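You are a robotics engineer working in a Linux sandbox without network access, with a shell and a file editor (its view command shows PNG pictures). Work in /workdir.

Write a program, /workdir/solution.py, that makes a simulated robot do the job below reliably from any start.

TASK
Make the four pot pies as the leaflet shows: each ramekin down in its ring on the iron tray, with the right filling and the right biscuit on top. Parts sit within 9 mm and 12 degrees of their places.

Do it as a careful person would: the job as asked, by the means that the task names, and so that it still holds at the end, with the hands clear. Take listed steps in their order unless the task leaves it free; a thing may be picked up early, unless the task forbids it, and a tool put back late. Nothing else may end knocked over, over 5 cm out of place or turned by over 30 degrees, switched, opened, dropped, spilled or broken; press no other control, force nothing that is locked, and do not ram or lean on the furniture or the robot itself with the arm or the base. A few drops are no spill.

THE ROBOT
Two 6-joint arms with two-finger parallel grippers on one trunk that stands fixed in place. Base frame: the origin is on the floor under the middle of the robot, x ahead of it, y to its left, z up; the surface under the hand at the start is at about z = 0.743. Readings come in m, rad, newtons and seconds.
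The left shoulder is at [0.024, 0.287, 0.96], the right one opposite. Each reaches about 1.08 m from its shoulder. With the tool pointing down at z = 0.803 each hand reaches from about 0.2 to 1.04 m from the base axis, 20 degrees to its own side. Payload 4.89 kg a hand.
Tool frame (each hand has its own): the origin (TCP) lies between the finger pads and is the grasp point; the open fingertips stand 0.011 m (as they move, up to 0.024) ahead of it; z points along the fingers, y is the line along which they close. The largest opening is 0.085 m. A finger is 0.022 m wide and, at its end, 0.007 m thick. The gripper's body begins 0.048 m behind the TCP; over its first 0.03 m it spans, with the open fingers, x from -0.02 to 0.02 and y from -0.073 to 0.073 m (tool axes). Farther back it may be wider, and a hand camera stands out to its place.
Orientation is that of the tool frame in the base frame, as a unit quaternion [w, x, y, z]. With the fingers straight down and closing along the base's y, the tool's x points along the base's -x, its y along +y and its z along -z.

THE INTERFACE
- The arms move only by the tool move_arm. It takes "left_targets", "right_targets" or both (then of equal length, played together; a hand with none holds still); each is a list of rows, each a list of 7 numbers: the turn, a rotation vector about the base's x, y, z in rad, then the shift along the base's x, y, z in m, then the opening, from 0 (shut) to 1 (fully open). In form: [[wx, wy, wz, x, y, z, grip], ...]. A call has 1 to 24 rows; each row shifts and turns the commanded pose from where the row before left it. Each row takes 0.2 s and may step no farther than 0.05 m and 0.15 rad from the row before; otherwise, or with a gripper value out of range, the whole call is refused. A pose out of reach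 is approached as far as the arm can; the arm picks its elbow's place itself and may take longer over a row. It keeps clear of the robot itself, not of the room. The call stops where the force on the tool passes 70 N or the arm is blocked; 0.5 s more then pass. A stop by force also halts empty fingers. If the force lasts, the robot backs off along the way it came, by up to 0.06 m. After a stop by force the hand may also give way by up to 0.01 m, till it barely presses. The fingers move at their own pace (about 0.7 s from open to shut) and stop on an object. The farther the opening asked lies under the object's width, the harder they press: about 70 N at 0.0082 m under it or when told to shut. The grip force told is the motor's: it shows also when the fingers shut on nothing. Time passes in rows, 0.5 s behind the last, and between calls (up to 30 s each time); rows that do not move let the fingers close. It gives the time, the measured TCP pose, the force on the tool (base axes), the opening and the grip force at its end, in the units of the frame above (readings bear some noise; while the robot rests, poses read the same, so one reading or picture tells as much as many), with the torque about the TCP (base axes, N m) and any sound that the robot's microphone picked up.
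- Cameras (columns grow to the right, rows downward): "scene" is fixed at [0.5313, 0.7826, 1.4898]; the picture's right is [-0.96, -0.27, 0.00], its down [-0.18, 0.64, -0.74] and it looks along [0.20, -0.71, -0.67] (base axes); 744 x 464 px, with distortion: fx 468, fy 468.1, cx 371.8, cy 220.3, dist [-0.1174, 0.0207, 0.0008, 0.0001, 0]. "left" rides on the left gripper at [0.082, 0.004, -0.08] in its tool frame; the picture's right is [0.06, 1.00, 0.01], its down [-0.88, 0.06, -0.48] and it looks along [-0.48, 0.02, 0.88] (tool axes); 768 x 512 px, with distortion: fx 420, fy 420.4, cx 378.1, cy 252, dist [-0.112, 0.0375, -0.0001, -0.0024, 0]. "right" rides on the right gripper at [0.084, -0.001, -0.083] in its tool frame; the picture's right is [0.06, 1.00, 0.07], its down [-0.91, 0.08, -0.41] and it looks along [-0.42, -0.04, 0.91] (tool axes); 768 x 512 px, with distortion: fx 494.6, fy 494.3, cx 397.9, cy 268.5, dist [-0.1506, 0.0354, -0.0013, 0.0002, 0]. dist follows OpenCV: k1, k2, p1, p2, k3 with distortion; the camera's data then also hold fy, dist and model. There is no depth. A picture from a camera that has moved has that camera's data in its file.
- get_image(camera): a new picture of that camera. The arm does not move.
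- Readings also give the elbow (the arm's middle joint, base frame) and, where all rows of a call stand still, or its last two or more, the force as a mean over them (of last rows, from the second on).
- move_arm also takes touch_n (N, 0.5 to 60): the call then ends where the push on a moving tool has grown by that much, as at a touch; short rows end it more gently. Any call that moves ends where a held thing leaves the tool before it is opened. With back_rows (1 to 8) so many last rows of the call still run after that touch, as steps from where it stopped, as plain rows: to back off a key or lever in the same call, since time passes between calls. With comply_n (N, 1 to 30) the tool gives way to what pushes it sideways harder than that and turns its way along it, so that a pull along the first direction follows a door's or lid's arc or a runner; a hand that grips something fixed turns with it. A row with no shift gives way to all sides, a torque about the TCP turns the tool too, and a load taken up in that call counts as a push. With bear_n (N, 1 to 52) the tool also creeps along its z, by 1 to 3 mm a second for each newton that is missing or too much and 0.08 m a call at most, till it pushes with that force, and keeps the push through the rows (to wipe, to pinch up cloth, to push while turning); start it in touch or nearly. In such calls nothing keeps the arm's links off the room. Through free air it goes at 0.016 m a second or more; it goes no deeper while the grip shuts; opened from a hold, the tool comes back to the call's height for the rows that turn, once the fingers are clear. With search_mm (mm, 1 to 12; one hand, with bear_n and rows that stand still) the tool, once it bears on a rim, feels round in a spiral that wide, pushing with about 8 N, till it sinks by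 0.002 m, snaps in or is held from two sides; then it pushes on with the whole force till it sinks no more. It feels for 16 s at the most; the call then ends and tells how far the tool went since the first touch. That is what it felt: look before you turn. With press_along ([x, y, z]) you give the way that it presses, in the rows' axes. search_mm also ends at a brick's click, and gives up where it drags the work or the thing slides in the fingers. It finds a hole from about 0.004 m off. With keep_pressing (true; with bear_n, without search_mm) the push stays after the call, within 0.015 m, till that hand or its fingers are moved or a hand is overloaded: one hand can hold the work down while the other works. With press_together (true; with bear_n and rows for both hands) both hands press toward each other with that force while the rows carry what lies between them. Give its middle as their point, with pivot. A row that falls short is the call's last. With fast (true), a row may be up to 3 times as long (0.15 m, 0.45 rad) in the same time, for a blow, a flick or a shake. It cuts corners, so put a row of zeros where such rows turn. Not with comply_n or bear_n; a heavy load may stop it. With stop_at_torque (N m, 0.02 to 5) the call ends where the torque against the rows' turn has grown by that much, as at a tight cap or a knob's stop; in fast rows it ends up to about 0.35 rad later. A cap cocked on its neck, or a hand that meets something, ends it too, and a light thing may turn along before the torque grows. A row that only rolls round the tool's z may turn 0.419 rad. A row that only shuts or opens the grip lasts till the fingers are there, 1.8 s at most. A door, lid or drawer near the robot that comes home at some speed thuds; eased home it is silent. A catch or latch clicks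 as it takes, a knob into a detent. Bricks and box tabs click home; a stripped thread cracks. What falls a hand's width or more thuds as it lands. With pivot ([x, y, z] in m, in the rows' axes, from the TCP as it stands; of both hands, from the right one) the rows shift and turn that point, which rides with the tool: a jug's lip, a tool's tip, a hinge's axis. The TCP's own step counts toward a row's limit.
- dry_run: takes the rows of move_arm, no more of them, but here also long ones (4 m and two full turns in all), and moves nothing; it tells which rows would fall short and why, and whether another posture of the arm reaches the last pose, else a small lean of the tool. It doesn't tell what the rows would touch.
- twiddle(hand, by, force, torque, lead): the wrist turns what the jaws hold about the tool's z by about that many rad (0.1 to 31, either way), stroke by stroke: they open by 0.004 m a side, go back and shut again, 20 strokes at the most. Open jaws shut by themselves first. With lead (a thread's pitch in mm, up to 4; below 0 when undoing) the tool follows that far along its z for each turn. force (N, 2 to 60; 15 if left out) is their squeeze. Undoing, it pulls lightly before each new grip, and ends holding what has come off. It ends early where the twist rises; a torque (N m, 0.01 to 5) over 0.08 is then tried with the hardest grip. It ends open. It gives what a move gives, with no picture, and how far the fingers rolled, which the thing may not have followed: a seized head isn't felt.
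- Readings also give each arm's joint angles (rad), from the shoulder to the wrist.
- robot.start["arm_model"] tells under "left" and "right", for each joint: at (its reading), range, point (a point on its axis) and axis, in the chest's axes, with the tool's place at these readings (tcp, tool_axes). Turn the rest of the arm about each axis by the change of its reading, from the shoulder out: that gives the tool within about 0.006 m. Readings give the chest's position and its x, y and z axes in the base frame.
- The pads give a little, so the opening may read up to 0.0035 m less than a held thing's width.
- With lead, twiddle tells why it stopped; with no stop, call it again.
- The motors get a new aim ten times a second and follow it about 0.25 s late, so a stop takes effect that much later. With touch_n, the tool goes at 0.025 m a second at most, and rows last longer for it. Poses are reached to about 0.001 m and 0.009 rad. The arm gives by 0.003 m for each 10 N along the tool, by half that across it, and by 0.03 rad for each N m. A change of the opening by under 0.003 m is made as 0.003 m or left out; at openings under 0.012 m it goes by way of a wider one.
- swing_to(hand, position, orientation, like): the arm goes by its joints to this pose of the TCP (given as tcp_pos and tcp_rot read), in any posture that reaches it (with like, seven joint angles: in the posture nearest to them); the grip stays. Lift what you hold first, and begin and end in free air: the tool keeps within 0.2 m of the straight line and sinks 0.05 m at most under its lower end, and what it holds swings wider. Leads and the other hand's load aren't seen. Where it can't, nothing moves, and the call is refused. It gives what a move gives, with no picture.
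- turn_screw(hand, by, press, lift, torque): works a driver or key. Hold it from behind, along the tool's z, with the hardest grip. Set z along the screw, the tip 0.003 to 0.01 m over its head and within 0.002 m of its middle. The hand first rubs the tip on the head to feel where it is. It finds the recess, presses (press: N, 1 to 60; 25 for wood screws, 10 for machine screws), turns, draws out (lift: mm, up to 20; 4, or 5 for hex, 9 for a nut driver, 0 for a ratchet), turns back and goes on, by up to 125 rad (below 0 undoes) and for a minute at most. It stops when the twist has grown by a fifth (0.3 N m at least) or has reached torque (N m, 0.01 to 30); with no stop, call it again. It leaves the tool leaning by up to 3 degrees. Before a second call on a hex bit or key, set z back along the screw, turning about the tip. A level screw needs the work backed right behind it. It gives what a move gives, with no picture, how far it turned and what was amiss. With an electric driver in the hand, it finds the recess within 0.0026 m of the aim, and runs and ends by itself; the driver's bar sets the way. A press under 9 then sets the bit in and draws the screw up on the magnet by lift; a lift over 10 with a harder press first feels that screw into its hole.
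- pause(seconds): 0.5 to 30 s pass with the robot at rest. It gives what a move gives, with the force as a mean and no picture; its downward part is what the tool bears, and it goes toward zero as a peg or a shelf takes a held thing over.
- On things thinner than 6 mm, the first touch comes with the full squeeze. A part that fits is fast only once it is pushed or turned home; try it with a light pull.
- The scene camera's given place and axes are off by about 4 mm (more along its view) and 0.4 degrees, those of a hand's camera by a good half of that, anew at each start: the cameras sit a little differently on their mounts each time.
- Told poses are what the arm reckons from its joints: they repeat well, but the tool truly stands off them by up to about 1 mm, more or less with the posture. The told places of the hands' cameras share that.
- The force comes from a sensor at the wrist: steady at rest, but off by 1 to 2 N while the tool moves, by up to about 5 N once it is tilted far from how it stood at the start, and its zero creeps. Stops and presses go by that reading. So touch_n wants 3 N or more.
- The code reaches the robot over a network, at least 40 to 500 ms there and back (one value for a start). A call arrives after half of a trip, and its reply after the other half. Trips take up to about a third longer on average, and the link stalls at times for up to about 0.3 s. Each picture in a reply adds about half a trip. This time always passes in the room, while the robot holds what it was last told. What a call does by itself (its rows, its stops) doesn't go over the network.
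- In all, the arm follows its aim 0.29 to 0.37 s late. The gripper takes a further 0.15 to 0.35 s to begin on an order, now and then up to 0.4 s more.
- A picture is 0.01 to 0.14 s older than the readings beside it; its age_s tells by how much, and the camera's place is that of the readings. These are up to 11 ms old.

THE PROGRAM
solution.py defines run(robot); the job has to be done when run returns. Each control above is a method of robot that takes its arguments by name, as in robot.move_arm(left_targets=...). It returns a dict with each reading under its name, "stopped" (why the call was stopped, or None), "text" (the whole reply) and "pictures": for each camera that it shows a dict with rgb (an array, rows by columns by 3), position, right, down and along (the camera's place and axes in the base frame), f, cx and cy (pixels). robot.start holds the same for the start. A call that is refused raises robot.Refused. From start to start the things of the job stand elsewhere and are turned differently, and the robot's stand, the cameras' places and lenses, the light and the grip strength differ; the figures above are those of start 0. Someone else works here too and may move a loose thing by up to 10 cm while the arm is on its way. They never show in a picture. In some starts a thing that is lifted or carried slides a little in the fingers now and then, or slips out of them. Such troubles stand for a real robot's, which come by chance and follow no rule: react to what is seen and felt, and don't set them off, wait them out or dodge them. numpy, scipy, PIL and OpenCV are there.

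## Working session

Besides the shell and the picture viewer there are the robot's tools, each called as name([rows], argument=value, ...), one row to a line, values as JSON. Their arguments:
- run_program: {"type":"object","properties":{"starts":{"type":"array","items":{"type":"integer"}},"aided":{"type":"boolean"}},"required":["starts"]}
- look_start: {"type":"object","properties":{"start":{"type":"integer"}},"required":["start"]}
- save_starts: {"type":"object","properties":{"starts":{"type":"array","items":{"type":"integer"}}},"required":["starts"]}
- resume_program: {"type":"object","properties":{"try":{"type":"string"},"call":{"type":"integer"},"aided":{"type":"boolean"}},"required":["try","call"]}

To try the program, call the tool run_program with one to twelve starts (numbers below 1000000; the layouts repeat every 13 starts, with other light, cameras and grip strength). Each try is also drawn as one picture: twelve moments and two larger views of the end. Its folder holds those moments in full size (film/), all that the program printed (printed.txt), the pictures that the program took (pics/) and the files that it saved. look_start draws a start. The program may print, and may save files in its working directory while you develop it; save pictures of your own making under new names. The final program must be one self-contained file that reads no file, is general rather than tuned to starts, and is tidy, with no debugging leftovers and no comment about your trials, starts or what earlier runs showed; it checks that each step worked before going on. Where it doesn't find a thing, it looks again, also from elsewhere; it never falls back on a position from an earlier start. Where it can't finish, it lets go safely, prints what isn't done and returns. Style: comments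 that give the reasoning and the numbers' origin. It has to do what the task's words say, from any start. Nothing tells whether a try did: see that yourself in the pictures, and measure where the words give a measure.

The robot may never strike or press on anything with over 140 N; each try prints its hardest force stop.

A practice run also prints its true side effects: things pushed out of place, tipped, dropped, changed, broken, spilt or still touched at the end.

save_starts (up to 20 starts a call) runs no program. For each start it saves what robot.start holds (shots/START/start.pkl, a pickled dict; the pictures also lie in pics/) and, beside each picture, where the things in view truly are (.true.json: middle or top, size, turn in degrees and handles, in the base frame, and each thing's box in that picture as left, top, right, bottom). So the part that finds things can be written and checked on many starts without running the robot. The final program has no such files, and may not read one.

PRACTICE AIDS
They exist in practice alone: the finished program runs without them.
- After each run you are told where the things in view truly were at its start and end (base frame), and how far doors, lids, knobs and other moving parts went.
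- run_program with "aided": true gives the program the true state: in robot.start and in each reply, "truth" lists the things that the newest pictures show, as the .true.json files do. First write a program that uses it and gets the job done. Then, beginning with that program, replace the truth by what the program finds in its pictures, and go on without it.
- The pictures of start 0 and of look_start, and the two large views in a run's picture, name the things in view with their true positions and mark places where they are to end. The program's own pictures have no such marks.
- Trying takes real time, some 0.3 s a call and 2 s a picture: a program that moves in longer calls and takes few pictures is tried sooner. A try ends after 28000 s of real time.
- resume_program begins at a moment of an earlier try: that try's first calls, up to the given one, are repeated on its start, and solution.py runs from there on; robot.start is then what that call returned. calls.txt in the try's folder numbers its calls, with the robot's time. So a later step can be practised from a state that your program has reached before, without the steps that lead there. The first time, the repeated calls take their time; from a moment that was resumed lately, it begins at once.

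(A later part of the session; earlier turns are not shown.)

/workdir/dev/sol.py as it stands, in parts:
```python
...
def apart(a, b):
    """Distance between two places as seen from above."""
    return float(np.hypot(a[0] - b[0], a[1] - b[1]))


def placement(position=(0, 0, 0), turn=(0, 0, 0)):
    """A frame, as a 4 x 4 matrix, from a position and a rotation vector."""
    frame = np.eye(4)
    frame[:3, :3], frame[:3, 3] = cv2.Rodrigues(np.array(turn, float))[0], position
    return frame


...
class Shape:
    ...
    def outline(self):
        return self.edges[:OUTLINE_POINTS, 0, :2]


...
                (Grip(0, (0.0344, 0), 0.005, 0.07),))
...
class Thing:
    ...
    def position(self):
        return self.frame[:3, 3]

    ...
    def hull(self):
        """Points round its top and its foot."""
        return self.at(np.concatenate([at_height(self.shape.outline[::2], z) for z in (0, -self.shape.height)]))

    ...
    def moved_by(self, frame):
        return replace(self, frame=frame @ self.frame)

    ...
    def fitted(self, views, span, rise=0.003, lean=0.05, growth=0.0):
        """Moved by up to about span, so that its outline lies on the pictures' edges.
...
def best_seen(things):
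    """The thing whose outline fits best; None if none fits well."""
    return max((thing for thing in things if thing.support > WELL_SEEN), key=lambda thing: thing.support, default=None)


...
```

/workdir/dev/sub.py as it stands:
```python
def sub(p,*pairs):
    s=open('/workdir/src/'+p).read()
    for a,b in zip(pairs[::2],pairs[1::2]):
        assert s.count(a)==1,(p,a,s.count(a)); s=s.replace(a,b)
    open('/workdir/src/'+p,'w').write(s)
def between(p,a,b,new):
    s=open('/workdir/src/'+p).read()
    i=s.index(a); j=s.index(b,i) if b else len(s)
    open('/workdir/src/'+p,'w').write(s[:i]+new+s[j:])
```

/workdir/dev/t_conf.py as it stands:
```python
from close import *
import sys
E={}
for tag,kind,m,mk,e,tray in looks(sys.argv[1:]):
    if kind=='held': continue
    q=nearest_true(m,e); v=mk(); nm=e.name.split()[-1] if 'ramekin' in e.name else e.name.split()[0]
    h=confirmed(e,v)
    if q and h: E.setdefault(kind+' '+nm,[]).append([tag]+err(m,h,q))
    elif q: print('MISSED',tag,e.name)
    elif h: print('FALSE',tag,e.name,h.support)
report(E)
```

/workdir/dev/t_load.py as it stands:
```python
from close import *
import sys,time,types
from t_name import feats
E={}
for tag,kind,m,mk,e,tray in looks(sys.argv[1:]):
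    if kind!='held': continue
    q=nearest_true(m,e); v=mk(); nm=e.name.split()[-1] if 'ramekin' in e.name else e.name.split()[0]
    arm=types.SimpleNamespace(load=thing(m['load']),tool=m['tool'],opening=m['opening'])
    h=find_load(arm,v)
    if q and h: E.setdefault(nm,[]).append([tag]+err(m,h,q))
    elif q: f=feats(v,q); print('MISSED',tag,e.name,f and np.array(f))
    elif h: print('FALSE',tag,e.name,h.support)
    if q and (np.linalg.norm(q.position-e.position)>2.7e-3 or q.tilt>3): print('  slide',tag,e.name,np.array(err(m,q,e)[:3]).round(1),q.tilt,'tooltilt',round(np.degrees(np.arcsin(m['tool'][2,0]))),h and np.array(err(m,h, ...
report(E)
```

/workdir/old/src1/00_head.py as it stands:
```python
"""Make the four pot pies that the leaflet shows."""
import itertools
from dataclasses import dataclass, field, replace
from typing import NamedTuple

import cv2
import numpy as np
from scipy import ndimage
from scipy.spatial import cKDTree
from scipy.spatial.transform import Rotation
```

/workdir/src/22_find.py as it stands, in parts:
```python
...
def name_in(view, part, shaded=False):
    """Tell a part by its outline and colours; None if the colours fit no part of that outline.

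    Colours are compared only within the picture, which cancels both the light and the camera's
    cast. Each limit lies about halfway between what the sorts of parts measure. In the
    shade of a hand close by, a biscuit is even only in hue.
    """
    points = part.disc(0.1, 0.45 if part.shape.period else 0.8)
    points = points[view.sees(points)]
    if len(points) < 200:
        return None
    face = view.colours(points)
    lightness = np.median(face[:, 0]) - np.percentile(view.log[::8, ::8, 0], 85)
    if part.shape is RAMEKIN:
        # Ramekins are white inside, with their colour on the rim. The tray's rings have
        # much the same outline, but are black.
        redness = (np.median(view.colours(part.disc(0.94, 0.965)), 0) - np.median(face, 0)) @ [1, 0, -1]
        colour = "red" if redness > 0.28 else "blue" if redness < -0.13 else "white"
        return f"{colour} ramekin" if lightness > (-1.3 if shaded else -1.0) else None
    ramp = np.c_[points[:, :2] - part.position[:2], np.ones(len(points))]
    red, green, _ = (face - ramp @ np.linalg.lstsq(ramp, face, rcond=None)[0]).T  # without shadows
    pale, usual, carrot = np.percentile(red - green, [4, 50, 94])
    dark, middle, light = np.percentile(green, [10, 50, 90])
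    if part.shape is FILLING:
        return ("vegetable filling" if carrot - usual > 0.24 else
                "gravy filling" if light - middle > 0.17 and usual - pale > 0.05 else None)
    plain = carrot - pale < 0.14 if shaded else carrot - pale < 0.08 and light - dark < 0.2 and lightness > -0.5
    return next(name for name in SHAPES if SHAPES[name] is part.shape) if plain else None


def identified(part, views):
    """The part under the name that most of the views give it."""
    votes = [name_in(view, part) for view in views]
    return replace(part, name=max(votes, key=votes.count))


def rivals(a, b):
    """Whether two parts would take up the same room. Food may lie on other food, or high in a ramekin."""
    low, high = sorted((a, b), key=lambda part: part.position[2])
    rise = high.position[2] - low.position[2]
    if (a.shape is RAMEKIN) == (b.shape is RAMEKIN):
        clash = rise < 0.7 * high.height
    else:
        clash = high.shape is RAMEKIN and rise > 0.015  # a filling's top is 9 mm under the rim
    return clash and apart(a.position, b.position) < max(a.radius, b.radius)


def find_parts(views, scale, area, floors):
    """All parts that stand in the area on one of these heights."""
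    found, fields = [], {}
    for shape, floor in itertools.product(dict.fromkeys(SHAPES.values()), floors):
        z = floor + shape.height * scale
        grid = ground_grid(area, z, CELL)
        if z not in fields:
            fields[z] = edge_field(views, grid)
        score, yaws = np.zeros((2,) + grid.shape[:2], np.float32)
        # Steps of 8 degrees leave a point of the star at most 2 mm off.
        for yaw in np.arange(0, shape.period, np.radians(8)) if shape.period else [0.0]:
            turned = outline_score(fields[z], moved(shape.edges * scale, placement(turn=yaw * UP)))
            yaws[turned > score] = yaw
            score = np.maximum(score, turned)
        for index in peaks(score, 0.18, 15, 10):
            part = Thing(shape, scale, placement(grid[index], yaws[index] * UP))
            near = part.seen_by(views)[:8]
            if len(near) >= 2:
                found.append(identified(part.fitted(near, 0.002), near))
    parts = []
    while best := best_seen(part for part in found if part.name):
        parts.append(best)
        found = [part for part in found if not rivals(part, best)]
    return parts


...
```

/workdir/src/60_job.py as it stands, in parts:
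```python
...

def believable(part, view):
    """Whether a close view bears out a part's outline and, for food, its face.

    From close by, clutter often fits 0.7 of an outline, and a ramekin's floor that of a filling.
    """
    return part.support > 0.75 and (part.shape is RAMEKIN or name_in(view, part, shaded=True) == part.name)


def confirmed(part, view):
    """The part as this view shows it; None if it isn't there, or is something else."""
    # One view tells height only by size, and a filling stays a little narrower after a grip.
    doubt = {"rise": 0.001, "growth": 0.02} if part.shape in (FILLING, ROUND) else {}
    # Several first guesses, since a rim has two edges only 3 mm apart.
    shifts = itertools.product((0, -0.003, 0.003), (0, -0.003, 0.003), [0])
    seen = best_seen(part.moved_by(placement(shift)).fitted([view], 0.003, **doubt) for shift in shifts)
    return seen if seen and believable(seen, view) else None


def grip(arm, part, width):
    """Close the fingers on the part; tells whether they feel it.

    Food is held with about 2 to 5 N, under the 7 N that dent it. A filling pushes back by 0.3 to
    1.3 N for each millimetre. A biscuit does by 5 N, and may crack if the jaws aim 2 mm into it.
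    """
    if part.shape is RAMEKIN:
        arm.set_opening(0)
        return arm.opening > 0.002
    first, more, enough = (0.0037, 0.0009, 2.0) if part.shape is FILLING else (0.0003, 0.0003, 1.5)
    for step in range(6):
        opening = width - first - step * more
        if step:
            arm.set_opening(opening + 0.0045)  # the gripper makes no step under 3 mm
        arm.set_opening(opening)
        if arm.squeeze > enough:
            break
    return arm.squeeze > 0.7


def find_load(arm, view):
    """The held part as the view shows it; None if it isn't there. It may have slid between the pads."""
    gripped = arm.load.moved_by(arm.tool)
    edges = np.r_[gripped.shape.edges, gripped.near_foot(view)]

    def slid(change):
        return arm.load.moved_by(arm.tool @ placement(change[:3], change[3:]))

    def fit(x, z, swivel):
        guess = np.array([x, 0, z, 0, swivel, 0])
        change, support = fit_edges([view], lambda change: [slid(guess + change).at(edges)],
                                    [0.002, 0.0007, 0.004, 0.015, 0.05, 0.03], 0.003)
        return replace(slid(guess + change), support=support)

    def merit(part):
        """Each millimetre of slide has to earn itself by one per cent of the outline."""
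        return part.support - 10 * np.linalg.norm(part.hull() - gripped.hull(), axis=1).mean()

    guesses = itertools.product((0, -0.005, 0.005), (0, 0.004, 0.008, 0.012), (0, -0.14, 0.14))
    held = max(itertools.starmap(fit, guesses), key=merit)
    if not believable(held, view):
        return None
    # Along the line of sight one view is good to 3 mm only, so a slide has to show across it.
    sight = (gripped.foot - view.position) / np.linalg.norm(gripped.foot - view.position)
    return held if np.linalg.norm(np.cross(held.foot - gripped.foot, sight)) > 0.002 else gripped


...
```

```bash
cd /workdir/dev && python - <<'EOF'
from sub import *
between('22_find.py','def rivals','def find_parts','''def rivals(a, b):
    """Whether two parts would take up the same room. Food may lie on other food, or in a ramekin."""
    low, high = sorted((a, b), key=lambda part: part.position[2])
    rise = high.position[2] - low.position[2]
    if (a.shape is RAMEKIN) == (b.shape is RAMEKIN):
        clash = rise < 0.7 * high.height
    else:  # a filling's top is 9 mm under the rim, and a biscuit stands out over it
        clash = high.shape is RAMEKIN and (low.shape is not FILLING or rise > 0.015)
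    return clash and apart(a.position, b.position) < max(a.radius, b.radius)


''')
sub('22_find.py','''            if len(near) >= 2:
                found.append(identified(part.fitted(near, 0.002), near))
''','''            # Where only a few views have to agree, chance fits better.
            if len(near) >= 2 and (part := part.fitted(near, 0.002)).support > 0.88 - 0.03 * len(near):
                found.append(identified(part, near))
''')
between('60_job.py','def believable','def confirmed','''def likeliest(fits, expected, view):
    """The best of several fits of a part in one close view; None if even that one is no good.

    Each millimetre from where it was expected has to earn itself by one per cent of the outline.
    Clutter often fits 0.7 of an outline here, and a ramekin's floor that of a filling.
    """
    part = max(fits, key=lambda fit: fit.support - 10 * np.linalg.norm(fit.hull() - expected.hull(), axis=1).mean())
    if part.support > 0.75 and (part.shape is RAMEKIN or name_in(view, part, shaded=True) == part.name):
        return part
    return None


''')
between('60_job.py','    seen = best_seen(part.moved_by','\n\ndef grip','''    return likeliest((part.moved_by(placement(shift)).fitted([view], 0.003, **doubt) for shift in shifts), part, view)
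''')
between('60_job.py','    def merit(part)','        return None\n    # Along','''    guesses = itertools.product((0, -0.005, 0.005), (0, 0.004, 0.008, 0.012), (0, -0.14, 0.14))
    held = likeliest(itertools.starmap(fit, guesses), gripped, view)
    if not held:
''')
sub('22_find.py','if lightness > (-1.3 if shaded else -1.0) else None','if lightness > -1.0 else None')
EOF
cd .. && ./build.sh dbg && cd dev && (python t_around.py fresh 011 | tr '|' '\n' | grep 'miss\|round\|0\.[78]' & (python t_conf.py 009 010 011 | cut -c1-120 | grep -v 'pick\|heart\|star'; python t_load.py 010 | cut -c1-110); wait)
```

```text
placed gravy     n 14 [ 0.5  0.  -0.   2.3] sd [1.2 0.6 0.6 1.1] max [3.7 1.2 1.2 4.4] 010/28:54 sup [0.83 0.85 0.92] 01
placed ramekin   n 41 [ 0.1 -0.3 -0.2  0.4] sd [0.5 0.4 0.4 0.4] max [1.2 1.4 1.2 2.4] 009/14:39 sup [0.86 0.94 0.99] 00
placed round     n 10 [0.4 0.  0.3 1.5] sd [0.7 0.4 0.5 1.6] max [1.5 0.7 1.1 6. ] 010/28:57 sup [0.84 0.88 0.94] 010/29
placed vegetable n 15 [ 0.6 -0.3  0.1  1.8] sd [0.9 0.8 0.6 1. ] max [2.  2.2 1.1 4.8] 010/38:53 sup [0.84 0.87 0.94] 01
  slide 010/26:38 red ramekin [-0.6 -0.2 -6.5] 1 tooltilt 0 [-0.6  0.1  0.3 -0.4]
  slide 010/28:65 star biscuit [-0.8  0.2  0.1] 12 tooltilt 0 [  0.8  -0.2  -0.1 -12. ]
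  slide 010/29:47 vegetable filling [-1.5 -0.7 -2.5] 3 tooltilt 19 [ 0.1  0.5 -0.8 -1.4]
gravy            n 11 [-0.3  0.2  0.   0.2] sd [0.5 0.7 0.5 0.3] max [1.3 1.3 0.8 0.5] 010/28:53 sup [0. 0. 0.
heart            n  5 [ 0.3 -0.3 -0.1  0.3] sd [0.4 0.2 0.2 0.3] max [0.9 0.6 0.6 0.6] 010/38:67 sup [0. 0. 0.
ramekin          n 24 [-0.  -0.   0.1  0.1] sd [0.6 0.7 0.6 0.4] max [1.  2.2 2.  0.6] 010/27:41 sup [0. 0. 0.
round            n 10 [-0.1  0.2 -0.2 -0. ] sd [0.4 0.5 0.2 0.3] max [0.9 0.9 0.6 0.5] 010/28:56 sup [0. 0. 0.
star             n  5 [ 0.1 -0.5  0.1 -2.3] sd [0.7 0.4 0.4 4.9] max [ 0.9  0.9  0.8 12. ] 010/38:70 sup [0. 0
vegetable        n 10 [-0.2 -0.   0.1  0.2] sd [0.5 0.4 0.5 0.7] max [1.1 0.8 1.  1.5] 010/38:49 sup [0. 0. 0.
```

run_program(starts=[35,36,37], aided=true)

```text
start 35: the program ran to its end; ended at 563 s after 287 calls; force stops 0; side effects: none; picture: runs/017_start35/film.png
truly, at the start (base frame, m): iron pie tray middle [0.865, -0.062, 0.752], turned -109.0 degrees; white ramekin middle [0.986, 0.153, 0.761], turned -137.0 degrees; white ramekin middle [1.023, 0.29, 0.761], turned -33.0 degrees; red ramekin middle [0.881, 0.371, 0.761], turned 79.0 degrees; blue ramekin middle [0.986, -0.416, 0.769], turned 18.0 degrees; vegetable filling middle [0.89, -0.332, 0.763], turned 67.0 degrees; vegetable filling middle [0.957, -0.314, 0.763], turned -148.0 degrees; gravy filling middle [0.815, 0.275, 0.755], turned -34.0 degrees; gravy filling middle [0.853, -0.402, 0.763], turned -173.0 degrees; round biscuit middle [0.786, -0.302, 0.758], turned -144.0 degrees; round biscuit middle [0.834, -0.467, 0.758], turned -18.0 degrees; heart biscuit middle [0.79, -0.382, 0.758], turned -11.0 degrees; star biscuit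 middle [0.66, -0.383, 0.75], turned -4.0 degrees
truly, at the end (base frame, m): iron pie tray middle [0.865, -0.062, 0.752], turned -109.0 degrees; white ramekin middle [0.927, -0.029, 0.766], turned -142.0 degrees; white ramekin middle [0.893, -0.126, 0.766], turned -54.0 degrees; red ramekin middle [0.835, 0.002, 0.766], turned 75.0 degrees; blue ramekin middle [0.802, -0.095, 0.766], turned 14.0 degrees; vegetable filling middle [0.894, -0.128, 0.764], turned 63.0 degrees; vegetable filling middle [0.928, -0.031, 0.764], turned -146.0 degrees; gravy filling middle [0.834, 0.003, 0.764], turned -34.0 degrees; gravy filling middle [0.803, -0.094, 0.764], turned -179.0 degrees; round biscuit middle [0.927, -0.03, 0.787], turned -179.0 degrees; round biscuit middle [0.894, -0.128, 0.787], turned -20.0 degrees; heart biscuit middle [0.833, 0.002, 0.787], turned -108.0 degrees; star biscuit middle [0.804, -0.092, 0.787], turned -38.0 degrees

start 36: the program ran to its end; ended at 636 s after 304 calls; force stops 0; side effects: none; picture: runs/017_start36/film.png
truly, at the start (base frame, m): iron pie tray middle [0.827, 0.103, 0.743], turned -68.0 degrees; white ramekin middle [0.709, 0.393, 0.753], turned -127.0 degrees; white ramekin middle [0.873, 0.385, 0.753], turned -164.0 degrees; red ramekin middle [0.643, 0.54, 0.753], turned -44.0 degrees; blue ramekin middle [0.784, 0.529, 0.753], turned 3.0 degrees; gravy filling middle [0.866, -0.113, 0.753], turned 132.0 degrees; gravy filling middle [0.981, -0.238, 0.753], turned -101.0 degrees; vegetable filling middle [0.761, -0.13, 0.753], turned 7.0 degrees; vegetable filling middle [0.836, -0.341, 0.753], turned -175.0 degrees; round biscuit middle [0.852, -0.207, 0.748], turned 4.0 degrees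; round biscuit middle [0.952, -0.148, 0.748], turned -95.0 degrees; heart biscuit middle [0.704, -0.253, 0.74], turned 44.0 degrees; star biscuit middle [0.811, -0.426, 0.74], turned -130.0 degrees
truly, at the end (base frame, m): iron pie tray middle [0.827, 0.103, 0.743], turned -68.0 degrees; white ramekin middle [0.9, 0.07, 0.758], turned -117.0 degrees; white ramekin middle [0.858, 0.178, 0.758], turned -159.0 degrees; red ramekin middle [0.756, 0.137, 0.758], turned -33.0 degrees; blue ramekin middle [0.798, 0.029, 0.758], turned -7.0 degrees; gravy filling middle [0.861, 0.178, 0.756], turned 131.0 degrees; gravy filling middle [0.901, 0.07, 0.756], turned -63.0 degrees; vegetable filling middle [0.756, 0.137, 0.756], turned 12.0 degrees; vegetable filling middle [0.798, 0.031, 0.756], turned -170.0 degrees; round biscuit middle [0.901, 0.07, 0.781], turned 10.0 degrees; round biscuit middle [0.857, 0.177, 0.781], turned -88.0 degrees; heart biscuit middle [0.752, 0.136, 0.781], turned -67.0 degrees; star biscuit middle [0.802, 0.027, 0.781], turned -140.0 degrees

start 37: the program ran to its end; ended at 554 s after 282 calls; force stops 0; side effects: none; picture: runs/017_start37/film.png
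truly, at the start (base frame, m): iron pie tray middle [0.812, 0.107, 0.744], turned 3.0 degrees; white ramekin middle [0.664, 0.328, 0.753], turned 86.0 degrees; white ramekin middle [0.909, 0.38, 0.753], turned -163.0 degrees; red ramekin middle [0.784, 0.412, 0.753], turned 24.0 degrees; blue ramekin middle [0.705, 0.513, 0.753], turned 0.0 degrees; gravy filling middle [0.805, -0.064, 0.754], turned -141.0 degrees; gravy filling middle [1.02, -0.311, 0.746], turned -163.0 degrees; vegetable filling middle [0.719, -0.107, 0.754], turned -32.0 degrees; vegetable filling middle [0.818, -0.278, 0.754], turned 65.0 degrees; round biscuit middle [0.815, -0.18, 0.749], turned -101.0 degrees; round biscuit middle [0.965, -0.098, 0.742], turned 122.0 degrees; heart biscuit middle [0.729, -0.192, 0.749], turned -79.0 degrees; star biscuit middle [0.796, -0.412, 0.742], turned -151.0 degrees; pastry board middle [0.815, -0.18, 0.736], turned -82.0 degrees
truly, at the end (base frame, m): iron pie tray middle [0.812, 0.107, 0.744], turned 3.0 degrees; white ramekin middle [0.762, 0.054, 0.758], turned 89.0 degrees; white ramekin middle [0.868, 0.06, 0.758], turned -158.0 degrees; red ramekin middle [0.862, 0.16, 0.758], turned 26.0 degrees; blue ramekin middle [0.757, 0.156, 0.758], turned 4.0 degrees; gravy filling middle [0.867, 0.059, 0.756], turned -138.0 degrees; gravy filling middle [0.763, 0.053, 0.756], turned -141.0 degrees; vegetable filling middle [0.863, 0.159, 0.756], turned -32.0 degrees; vegetable filling middle [0.758, 0.156, 0.756], turned 68.0 degrees; round biscuit middle [0.762, 0.053, 0.779], turned -98.0 degrees; round biscuit middle [0.868, 0.06, 0.779], turned 125.0 degrees; heart biscuit middle [0.863, 0.164, 0.779], turned -177.0 degrees; star biscuit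 middle [0.759, 0.153, 0.779], turned -178.0 degrees
```

```bash
cd /workdir; ls; ls dev src runs; wc -l src/*.py; cat build.sh; cat dev/debug.py
```

```text
build.sh
dev
old
pics
runs
shots
solution.py
src
start0
view
dev:
cache.py
cam.py
close.py
collect.py
collect2.py
data.py
debug.py
log.sh
mont.py
pm.py
rv.py
sol.py
sub.py
t_a.py
t_around.py
t_b.py
t_ba.py
t_cal.py
t_close.py
t_col.py
t_conf.py
t_crop.py
t_feat.py
t_find.py
t_foot.py
t_leaf.py
t_leaf2.py
t_load.py
t_name.py
t_neg.py
t_ov.py
t_plan.py
t_shape.py
t_shape2.py
t_shape3.py
t_show.py
t_size.py
t_solid.py
t_sweep.py
t_sweep2.py
t_sym.py
t_tray.py
t_tray2.py
truthy.py
x1.py
x2.py
xbase.py

runs:
002_start1
003_start0
004_start0
005_start0
006_start1
006_start10
006_start11
006_start13
006_start2
006_start3
006_start4
006_start5
006_start6
006_start7
006_start8
006_start9
007_start14
007_start15
007_start16
007_start17
007_start18
007_start19
007_start20
007_start21
007_start22
007_start23
007_start24
007_start25
008_start21
009_start14
009_start15
009_start22
010_start26
010_start27
010_start28
010_start29
010_start30
010_start38
011_start31
011_start32
011_start33
011_start34
012_start32
013_start32
014_start32
015_start32
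016_start32
017_start35
017_start36
017_start37

src:
00_head.py
10_camera.py
20_kit.py
22_find.py
24_tall.py
26_leaflet.py
30_arm.py
40_plan.py
50_table.py
60_job.py
   20 src/00_head.py
  256 src/10_camera.py
  186 src/20_kit.py
  178 src/22_find.py
   58 src/24_tall.py
   91 src/26_leaflet.py
  150 src/30_arm.py
  108 src/40_plan.py
  138 src/50_table.py
  314 src/60_job.py
 1499 total
#!/bin/sh
cd /workdir; cat src/*.py > dev/sol.py
[ "$1" = go ] && cp dev/sol.py solution.py
[ "$1" = dbg ] && cat dev/sol.py dev/debug.py > solution.py
true


# ---- dev logging
import time as _time
np.set_printoptions(precision=1, suppress=True, linewidth=200)
def _wrap(owner, name, after):
    f = getattr(owner, name) if not isinstance(owner, dict) else owner[name]
    def g(*a, **k):
        r = f(*a, **k); after(r, *a, **k); return r
    if isinstance(owner, dict): owner[name] = g
    else: setattr(owner, name, g)
def _d(p, q):
    return 'None' if p is None else '%s yaw %.1f sl %.1f sup %.2f' % ((p.position - q.position) * 1000, np.degrees(wrap(p.yaw - q.yaw)), np.degrees(p.slant), p.support)
_G = globals(); _S = dict(pics=0, t=0, calls=0)
def _note(r, arm, reply):
    _S['t'] = reply['time_s']; _S['f'] = np.array(reply[arm.side + '_force']); _S['calls'] += 1
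    if 'thud' in reply.get('text', '') or 'ound' in reply.get('text', ''): print('   SOUND', [l for l in reply['text'].split('\n') if 'thud' in l or 'ound' in l])
_wrap(Arm, 'note', _note)
def _pic(r, arm): _S['pics'] += 1; _S['calls'] += 1
_wrap(Arm, 'picture', _pic)
def _fol(r, arm, poses, *a, **k):
    e = arm.pose - poses[-1]
    if r or np.abs(e[:3]).max() > .002: print('   follow', e[:3] * 1000, np.degrees(e[3:]), _S['f'], r and r[:60])
_wrap(Arm, 'follow', _fol)
_wrap(_G, 'confirmed', lambda r, part, view: (r or not _S['cook'].arm.load) and print('   conf', _S['pics'], _d(r, part), '' if r else (_d(q := part.fitted([view], .006), part), name_in(view, q, 2))))
_wrap(_G, 'find_load', lambda r, arm, view: print('   load pic', _S['pics'], _d(r, arm.load.moved_by(arm.tool)), 'F %.1f w %.1f' % (arm.squeeze, arm.opening * 1000)))
_wrap(_G, 'grip', lambda r, arm, part, width: part.shape is RAMEKIN or print('   grip under %.1f read %.1f F %.1f' % ((width - arm.asked_opening) * 1000, (width - arm.opening) * 1000, arm.squeeze)))
_wrap(Cook, 'read', lambda r, c: print('recipe', _S['pics'], [(n[:1] + n.split()[1][:1], round(np.degrees(t))) for _, n, t in r]))
_wrap(Cook, 'survey', lambda r, c, why: print("survey", why, c.table.tray and (c.table.tray.position * 1000, round(np.degrees(c.table.tray.yaw), 1), round(c.table.tray.scale, 3)), len(c.table.parts), [a.mount[:3] * 1000 for a in c.arms]))
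_wrap(Cook, 'look_around', lambda r, c, place: print('around', _S['pics'], place[:2] * 1000, len(c.table.parts), [(p.name, p.position * 1000, round(np.degrees(p.slant))) for p in c.table.loose() if apart(p.position, place) < .2]))
_wrap(Table, 'plan', lambda r, t, arms, part, goal: print('t %.0f call %d plan' % (_S['t'], _S['calls'] - 2), part.name, part.position * 1000, r and (r.arm.side, round(r.cost, 2), np.degrees(r.arm.pose_of(r.part.frame @ r.hold)[3:]), np.degrees(r.arm.pose_of(r.goal.frame @ r.hold)[3:4]))))
import pickle as _pk
_L = {}
def _t(t): return t and (t.name, t.scale, t.frame)
def _picture(arm):
    d = arm.robot.get_image(camera=arm.side); _S['pics'] += 1; _S['calls'] += 1
    T = _S['cook'].table
    _L[_S['pics']] = dict(side=arm.side, tool=arm.tool, opening=arm.opening, asked=arm.asked_opening, squeeze=arm.squeeze, mount=arm.mount, truth=d.get('truth'), load=_t(arm.load), tray=_t(T.tray), leaflet=_t(T.leaflet), parts=[_t(p) for p in T.parts], recipe=T.recipe, call=_S['calls'] - 2)
    return d['pictures'][arm.side]
Arm.picture = _picture
_wrap(Cook, '__init__', lambda r, c, robot: _S.update(cook=c))
_wrap(_G, 'confirmed', lambda r, part, view: _S['cook'].arm.load or _L[_S['pics']].update(expect=_t(part), seen=_t(r)))
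_wrap(_G, 'find_load', lambda r, arm, view: _L[_S['pics']].update(held=_t(r)))
_wrap(Cook, 'aim', lambda r, c, goal, view: _L[_S['pics']].update(goal=_t(goal), aim=_t(r)))
def _rec(r, c):
    _S['rec'] = _S.get('rec', 0) + 1
    if _S['rec'] > 4: raise Stuck('DEBUG CAP')
_wrap(Cook, 'recover', _rec)
MAX_SURVEYS = 2
_run = run
def run(robot):
    try: _run(robot)
    finally:
        _L['tall'] = _S['cook'].table.tall
        _pk.dump(_L, open('looks.pkl', 'wb'))
        print('cpu', _time.process_time()); print(' ' * 2500)
```

```bash
cd /workdir; cat src/00_head.py src/10_camera.py src/20_kit.py
```

```text
"""Make the four pot pies that the leaflet shows.

The hand cameras first survey the table for the tray, the parts, the leaflet and whatever
stands in the way. The leaflet tells which part goes into which ring. The parts are then put in
one by one, in the order of its steps. Each is looked at again before it is gripped, measured
in the fingers before it is put down, and checked in its place afterwards. A part that has moved,
has slipped out or sits badly is looked for and fetched again.

Units are metres, radians and newtons; places are in the base frame unless said otherwise.
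"""
import contextlib
import itertools
from dataclasses import dataclass, replace
from typing import NamedTuple

import cv2
import numpy as np
from scipy import ndimage
from scipy.spatial import Delaunay, cKDTree
from scipy.spatial.transform import Rotation


# ---------------------------------------------------------------- geometry

UP = np.array([0.0, 0.0, 1.0])


def wrap(angle, period=2 * np.pi):
    """The angle nearest to zero that differs from this one by whole periods."""
    return (angle + period / 2) % period - period / 2


def heading(angle):
    return np.array([np.cos(angle), np.sin(angle), 0.0])


def apart(a, b):
    """Distance between two places as seen from above."""
    return float(np.hypot(a[0] - b[0], a[1] - b[1]))


def placement(position=(0, 0, 0), turn=(0, 0, 0)):
    """A frame, as a 4 x 4 matrix, from a position and a rotation vector."""
    frame = np.eye(4)
    frame[:3, :3], frame[:3, 3] = cv2.Rodrigues(np.array(turn, float))[0], position
    return frame


def moved(points, frame):
    """Points given in a frame, as seen from outside it. Pairs lie in its x-y plane."""
    points = np.asarray(points)
    return points @ frame[:3, :points.shape[-1]].T + frame[:3, 3]


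def arc(centre, radius, start=0.0, end=2 * np.pi):
    angles = np.linspace(start, end, 49)
    return np.c_[centre[0] + radius * np.cos(angles), centre[1] + radius * np.sin(angles)]


def circle(radius):
    return arc((0, 0), radius)


def at_height(points, z):
    return np.c_[points, np.full(len(points), z)]


def ground_grid(area, z, cell):
    """Points that fill a rectangle, given by two corners, at one height."""
    x, y = np.meshgrid(*[np.arange(low, high, cell) for low, high in np.transpose(area)], indexing="ij")
    return np.stack([x, y, np.full_like(x, z)], -1)


def trace(corners, count):
    """An edge model of a polyline: evenly spaced points, each paired with one just beyond it."""
    run = np.r_[0, np.cumsum(np.linalg.norm(np.diff(corners, axis=0), axis=1))]
    stations = (np.arange(count)[:, None] + [0.5, 0.6]) * run[-1] / count
    return np.stack([np.interp(stations, run, column) for column in np.transpose(corners)], -1)


# ---------------------------------------------------------------- the gripper's shape

MAX_OPENING = 0.085
PAD_HALF_WIDTH = 0.011
PAD_THICKNESS = 0.007


def tip_ahead(opening):
    """How far the fingertips stand ahead of the TCP.

    The fingers swing on 57 mm links, so they advance on a circle as they shut,
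    from about 11 mm to 24 mm as the robot's data say.
    """
    sideways = 0.0376 - (MAX_OPENING - opening) / 2
    return np.sqrt(0.05715 ** 2 - sideways ** 2) - 0.0326


def finger_boxes(opening):
    """Points (tool frame) that outline boxes round each finger's pad, back and knuckle."""
    inner, tip = opening / 2, tip_ahead(opening)
    # Half the width, the extent outwards from the pad's face, the extent back from the tip.
    boxes = [(PAD_HALF_WIDTH, (0.0, PAD_THICKNESS), (0.0, 0.038)),
             (0.009, (0.0, 0.015), (0.005, 0.04)),
             (0.02, (-0.002, 0.034), (0.037, 0.056)),
             (0.02, (-0.016, 0.034), (0.052, 0.07))]
    return np.array([[(x, side * (inner + y), tip - z) for x in (-half, 0, half) for y in outwards for z in back]
                     for side in (-1, 1) for half, outwards, back in boxes])


def pad_edges(opening):
    """The straight edges of both pads that the hand camera sees against the background.

    Measured in hand camera pictures: the rubber stands 0.55 mm inside the told opening, a pad
    is 6.4 mm thick, and the outline crosses its rounded corner 2.8 mm short of the tip.
    """
    far, near, tip = -0.0101, 0.0116, tip_ahead(opening) + 0.00035
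    corner_x, corner_z = 0.0112, tip - 0.0028
    edges = []
    for side in (-1, 1):
        inner = side * (opening / 2 - 0.00055)
        outer = inner + side * 0.0064
        edges += [trace([[0.006, inner, tip], [-0.006, inner, tip]], 8),
                  trace([[far, inner, tip - 0.005], [far, inner, tip - 0.028]], 14),
                  trace([[near, outer, tip - 0.004], [near, outer, tip - 0.007]], 3),
                  trace([[corner_x, inner + side * 0.001, corner_z],
                         [corner_x, outer - side * 0.001, corner_z]], 8)]
    return np.concatenate(edges)


# ---------------------------------------------------------------- pictures

class View:
    """A hand camera's picture, with the camera's place and lens."""

    def __init__(self, picture, side, tool, opening):
        self.side, self.tool = side, tool
        self.position = np.array(picture["position"], float)
        self.axes = np.array([picture["right"], picture["down"], picture["along"]], float)
        self.focal = np.array([picture["f"], picture.get("fy", picture["f"])])
        self.centre = np.array([picture["cx"], picture["cy"]])
        self.distortion = np.array(picture.get("dist", np.zeros(5)), float)
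        # In logarithms an edge is as strong in shadow as in light, whatever the colour cast.
        # The 12 grey levels keep the grain in black areas from counting.
        self.log = np.log(cv2.GaussianBlur(np.asarray(picture["rgb"], np.float32), (0, 0), 0.9) + 12)
        self.grey = self.log.mean(2)
        self.clear = np.zeros(self.grey.shape, np.uint8)
        self.clear[3:-3, 3:-3] = 1
        if opening is not None:
            for box in finger_boxes(opening):
                self.hide(moved(box, tool))

    def displacement(self, mount):
        """What a mount's error, a shift and a turn about the TCP in tool axes, does to the camera."""
        return self.tool @ placement(mount[:3], mount[3:]) @ np.linalg.inv(self.tool)

    def correct(self, mount):
        frame = self.displacement(mount)
        self.position, self.axes = moved(self.position, frame), self.axes @ frame[:3, :3].T

    def as_if_corrected(self, points, mount):
        """Moving the points the other way looks the same as moving the camera."""
        return moved(points, np.linalg.inv(self.displacement(mount)))

    def hide(self, points):
        """Stop trusting the pixels that a convex body covers."""
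        hull = cv2.convexHull(self.project(points).round().astype(np.int32))
        cv2.fillConvexPoly(self.clear, hull, 0)
        cv2.polylines(self.clear, [hull], True, 0, 7)

    def project(self, points):
        local = (np.asarray(points) - self.position) @ self.axes.T
        flat = local[..., :2] / np.maximum(local[..., 2:], 1e-3)
        x, y = np.moveaxis(np.clip(flat, -10, 10), -1, 0)
        k1, k2, p1, p2, k3 = self.distortion
        r2 = np.minimum(x * x + y * y, 2.2)  # the lens formula holds only out to the corners
        gain = 1 + r2 * (k1 + r2 * (k2 + r2 * k3))
        bent = np.stack([x * gain + 2 * p1 * x * y + p2 * (r2 + 2 * x * x),
                         y * gain + p1 * (r2 + 2 * y * y) + 2 * p2 * x * y], -1)
        return bent * self.focal + self.centre

    def sees(self, points):
        return sample(self.clear, self.project(points), cv2.INTER_NEAREST) > 0

    def colours(self, points):
        """Log colours at those of the points that are in view."""
        return sample(self.log, self.project(points))[self.sees(points)]


def sample(image, pixels, method=cv2.INTER_LINEAR):
    """The image's values at a list or a grid of pixels; zero outside the image."""
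    grid = pixels.astype(np.float32).reshape(len(pixels), -1, 2)
    pieces = np.array_split(grid, len(grid) // 30000 + 1)  # OpenCV counts rows in 16 bits
    values = np.concatenate([cv2.remap(image, piece, None, method) for piece in pieces])
    return values.reshape(pixels.shape[:-1] + image.shape[2:])


def nearest_edges(view, edges, span, roughness):
    """Look up to span metres to either side of each model edge for an edge in the picture.

    Gives the pixels found, the normals along which they were sought, which model edges
    are in view, and which of these found an edge. The normals measure in pixels or in units
    of the model's roughness, whichever is coarser.
    """
    pixels, beyond = np.moveaxis(view.project(edges), 1, 0)
    along = (beyond - pixels) / (np.linalg.norm(beyond - pixels, axis=1, keepdims=True) + 1e-12)
    normals = along[:, ::-1] * [1, -1]
    per_metre = view.focal[0] / np.median(np.linalg.norm(edges[:, 0] - view.position, axis=1))
    reach = max(2, int(round(span * per_metre)))
    steps = np.arange(-reach - 2, reach + 3)
    lines = pixels[:, None] + steps[:, None] * normals[:, None]
    # Back from logarithms here, which would shift a blurred edge towards its dark side.
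    profile = np.exp(sum(sample(view.log, lines + k * along[:, None]) for k in (-1.5, 0, 1.5)) / 3)
    profile /= profile.mean(1, keepdims=True)
    slope = np.linalg.norm(profile[:, 2:] - profile[:, :-2], axis=2)
    before, here, after = slope[:, :-2], slope[:, 1:-1], slope[:, 2:]
    clear = sample(view.clear, lines, cv2.INTER_NEAREST)[:, 2:-2] > 0
    # Grain and wood figure give slopes up to about 0.025. The root lets a faint edge
    # close by win over a strong one farther off.
    peak = (here >= before) & (here > after) & (here > 0.03) & clear
    merit = peak * np.sqrt(here) * np.exp(-(steps[2:-2] / reach) ** 2)
    best = (np.arange(len(edges)), merit.argmax(1))
    bend = np.minimum(before[best] - 2 * here[best] + after[best], -1e-6)
    offset = steps[2:-2][best[1]] + np.clip((before[best] - after[best]) / (2 * bend), -1, 1)
    in_view = clear[:, reach]
    return pixels + offset[:, None] * normals, normals / max(1, roughness * per_metre), in_view, in_view & peak[best]


def fit_edges(views, model, doubt, span, roughness=0.0005):
    """Find the parameters for which the model's edges, one set for each view, lie on edges in the pictures.

    doubt is how far each parameter may plausibly be from zero, span how far off the edges may
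    be at first. Gives the parameters and the share of the edges in view that bears them out.
    """
    doubt = np.array(doubt, float)
    change = np.zeros(len(doubt))  # in units of doubt

    def misses(trial):
        return np.concatenate([((view.project(edges[:, 0]) - pixels) * normals).sum(1)[found]
                               for view, edges, (pixels, normals, _, found)
                               in zip(views, model(trial * doubt), matches)])

    for width in np.geomspace(span, 0.001, 6 if span > 0.003 else 4):
        matches = [nearest_edges(view, edges, width, roughness) for view, edges in zip(views, model(change * doubt))]
        miss = misses(change)
        if len(miss) < 15:
            return 0 * doubt, 0.0
        slopes = np.stack([misses(change + 0.01 * axis) - miss for axis in np.eye(len(doubt))], 1) / 0.01
        for _ in range(4):
            # Cauchy weights: edges that belong to something else lose their say.
            weights = 1 / (1 + (miss / max(0.8, 1.5 * np.median(np.abs(miss)))) ** 2)
            step = np.linalg.solve((slopes.T * weights) @ slopes + np.eye(len(doubt)),
                                   -(slopes.T * weights) @ miss - change)
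            change, miss = change + step, miss + slopes @ step
    return change * doubt, (np.abs(miss) < 1.5).sum() / sum(match[2].sum() for match in matches)


def calibrate_mount(pictures, side, tool, opening):
    """A hand camera's error on its mount, from where it sees its own finger pads; zero if it doesn't.

    The pictures share one opening; tool is the hand's frame for the first of them. Their
    per-pixel upper quartile keeps the dark fingers sharp and blurs the rest to a bright ground.
    """
    blend = np.percentile([picture["rgb"] for picture in pictures], 75, axis=0)
    view = View({**pictures[0], "rgb": blend}, side, tool, None)
    pads = moved(pad_edges(opening), tool)

    def fit(guess):
        change, support = fit_edges([view], lambda change: [view.as_if_corrected(pads, guess + change)],
                                    [0.004] * 3 + [0.006] * 3, 0.004, roughness=0)
        return guess + change, support

    # The robot's data allow about 2.5 mm and 0.25 degrees. That is enough to mistake one
    # edge of a pad for another, hence several first guesses.
    guesses = [np.array([x, y, 0, 0, 0, 0]) for x, y in itertools.product((0, -0.004, 0.004), repeat=2)]
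    mount, support = max(map(fit, guesses), key=lambda result: result[1])
    return mount if support > 0.7 else np.zeros(6)


# ---------------------------------------------------------------- the kit

# Sizes are those of the kit with 74 mm ramekins, measured in hand camera pictures.
# A kit is larger or smaller as a whole; its scale is taken from the tray.
OUTLINE_POINTS = 70


class Grip(NamedTuple):
    """A way to hold a part, in the part's own axes."""
    line: float  # heading of the line along which the fingers close
    middle: tuple  # between the pads
    width: float
    cant: float = 0.0  # lean of the gripped faces


@dataclass(eq=False)
class Shape:
    """What all things of one sort have in common. A part's origin is the middle of its top."""
    edges: np.ndarray
    radius: float = 0.0
    height: float = 0.0
    taper: float = 1.0  # size of its foot against that of its outline
    grips: tuple = ()
    period: float = None  # the turn after which it looks the same again; None if it is round

    @property
    def outline(self):
        return self.edges[:OUTLINE_POINTS, 0, :2]


def top_edges(*outlines):
    """An edge model from level outlines, the widest first, each with its depth under the top."""
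    return np.concatenate([trace(at_height(outline, -depth), OUTLINE_POINTS) for outline, depth in outlines])


def heart_outline():
    """Two lobes and a point along -y, about the middle of the smallest circle round it."""
    right = np.r_[[[0.0, -0.0285]], arc((0.012, 0.0073), 0.0141, -0.705, 2.59)]
    return np.r_[right, right[-2::-1] * [-1, 1]]


def star_outline():
    """Five rounded points, one of them along +y."""
    notch = 0.0163 * heading(0.3 * np.pi)[:2]
    point = np.r_[[notch], arc((0.0, 0.0225), 0.004, 0.5, np.pi - 0.5)]
    return np.concatenate([moved(point, placement(turn=0.4 * np.pi * k * UP))[:, :2] for k in range(5)] + [[notch]])


def tray_edges():
    """The outline of the plate, halfway up its side, and of the two handle bars."""
    corner = 0.0306
    plate = np.concatenate([arc((TRAY_HALF - corner) * signs, corner, k * np.pi / 2, (k + 1) * np.pi / 2)
                            for k, signs in enumerate([(1, 1), (-1, 1), (-1, -1), (1, -1)])])
    bars = [trace([[x, -0.025, 0.0205], [x, 0.025, 0.0205]], 6) for x in (-0.1452, -0.1382, 0.1382, 0.1452)]
    return np.concatenate([trace(at_height(np.r_[plate, plate[:1]], 0.0018), 140)] + bars)


# A ramekin is nearly as wide as the open hand, so it is held by its wall, which tapers by 4 degrees.
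RAMEKIN = Shape(top_edges((circle(0.0369), 0.0006), (circle(0.0338), 0.0006)), 0.0371, 0.0413, 0.895,
                (Grip(0, (0.0344, 0), 0.005, 0.07),))
FILLING = Shape(top_edges((circle(0.02725), 0.0013)), 0.0275, 0.0273, 0.89, (Grip(0, (0, 0), 0.055),))
ROUND = Shape(top_edges((circle(0.0267), 0.0037), (circle(0.0249), 0)), 0.0268, 0.0186, 0.945,
              (Grip(0, (0, 0), 0.0533),))
# Each of these grips has one pad on a straight side or on two points, so the biscuit can't swivel.
HEART = Shape(top_edges((heart_outline(), 0)), 0.0285, 0.0186, 0.99,
              (Grip(-0.705, (-0.005, 0.0014), 0.0473), Grip(0.705, (0.005, 0.0014), 0.0473),
               Grip(np.pi / 2, (0, -0.0036), 0.0505)), 2 * np.pi)
STAR = Shape(top_edges((star_outline(), 0)), 0.028, 0.0186, 0.99,
             (Grip(np.pi / 2, (0, 0.003), 0.049),), 0.4 * np.pi)
SHAPES = {"white ramekin": RAMEKIN, "red ramekin": RAMEKIN, "blue ramekin": RAMEKIN,
          "gravy filling": FILLING, "vegetable filling": FILLING,
          "round biscuit": ROUND, "heart biscuit": HEART, "star biscuit": STAR}

RAMEKIN_FLOOR = 0.005
TRAY_FLOOR = 0.005
BOARD_THICKNESS = 0.008
# The tray's origin is the middle of its underside, and its x runs through the handles. The rings
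# are listed as the leaflet shows them from above: back left, back right, front left, front right.
TRAY_HALF = np.array([0.11235, 0.10465])
TRAY = Shape(tray_edges(), period=np.pi)
RINGS = np.array([[x, y, TRAY_FLOOR] for y in (0.0496, -0.0496) for x in (-0.0523, 0.0523)])

WELL_SEEN = 0.7  # share of an outline; true ones reach 0.8 to 1, chance ones about 0.6


@dataclass(eq=False)
class Thing:
    """A part, the tray or the leaflet, at a place."""
    shape: Shape
    scale: float
    frame: np.ndarray
    name: str = None
    support: float = 0.0  # share of its outline that the pictures bear out

    @property
    def position(self):
        return self.frame[:3, 3]

    @property
    def foot(self):
        return self.at([0, 0, -self.shape.height])

    @property
    def yaw(self):
        return np.arctan2(self.frame[1, 0] - self.frame[0, 1], self.frame[0, 0] + self.frame[1, 1])

    @property
    def slant(self):
        return np.arccos(min(1.0, self.frame[2, 2]))

    @property
    def radius(self):
        return self.shape.radius * self.scale

    @property
    def height(self):
        return self.shape.height * self.scale

    def at(self, points):
        return moved(np.asarray(points) * self.scale, self.frame)

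    def edges(self):
        return self.at(self.shape.edges)

    def near_foot(self, view):
        """The edges of its foot that face the camera, in its own axes."""
        foot = self.shape.edges[:OUTLINE_POINTS] * self.shape.taper * [1, 1, 0] - self.shape.height * UP
        outwards = np.cross(foot[:, 1] - foot[:, 0], UP)
        sight = moved(view.position, np.linalg.inv(self.frame)) - foot[:, 0]
        facing = (outwards * sight).sum(1) / np.linalg.norm(outwards, axis=1) / np.linalg.norm(sight, axis=1)
        return foot[facing > 0.25]

    def hull(self):
        """Points round its top and its foot."""
        return self.at(np.concatenate([at_height(self.shape.outline[::2], z) for z in (0, -self.shape.height)]))

    def disc(self, inner, outer):
        """Points spread over its top, between two shares of its radius."""
        return self.at(np.concatenate([arc((0, 0), share * self.shape.radius, share, share + 2 * np.pi)
                                       for share in np.linspace(inner, outer, 12)]))

    def moved_by(self, frame):
        return replace(self, frame=frame @ self.frame)

    def levelled(self):
        """Without a slant so small that it may be the cameras' error."""
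        return replace(self, frame=placement(self.position, self.yaw * UP)) if self.slant < np.radians(6) else self

    def turned(self, angle):
        return replace(self, frame=self.frame @ placement(turn=angle * UP))

    def facing(self, yaw):
        """The same thing with its axes named so that its yaw comes nearest to this one."""
        period = self.shape.period
        return self.turned(round((yaw - self.yaw) / period) * period if period else yaw - self.yaw)

    def nudged(self, change):
        """Shifted, turned (both in its own axes) and grown by seven small numbers."""
        return replace(self, frame=self.frame @ placement(change[:3], change[3:6]), scale=self.scale * (1 + change[6]))

    def fitted(self, views, span, rise=0.003, lean=0.05, growth=0.0):
        """Moved by up to about span, so that its outline lies on the pictures' edges.

        The other numbers say how far off its height, its slant and its size may be.
        """
        doubt = [2 * span, 2 * span, rise, lean, lean, 0.2 if self.shape.period else 0.0, growth]
        change, support = fit_edges(views, lambda change: [self.nudged(change).edges()] * len(views), doubt, span)
        return replace(self.nudged(change), support=support)

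    def gone_from(self, views):
        """Whether the views show a fair stretch of where its outline should be, and it isn't there."""
        shown = sum(view.sees(self.edges()[:, 0]).sum() for view in views)
        # In shadow, some of the black tray's edge is lost.
        return shown > 25 and self.fitted(views, 0.003, rise=0, lean=0).support < (0.5 if self.shape is TRAY else 0.65)

    def seen_by(self, views):
        """The views that show more than half of its outline, nearest first."""
        return sorted((view for view in views if view.sees(self.edges()[:, 0]).mean() > 0.55),
                      key=lambda view: apart(view.position, self.position))


def best_seen(things):
    """The thing whose outline fits best; None if none fits well."""
    return max((thing for thing in things if thing.support > WELL_SEEN), key=lambda thing: thing.support, default=None)
```

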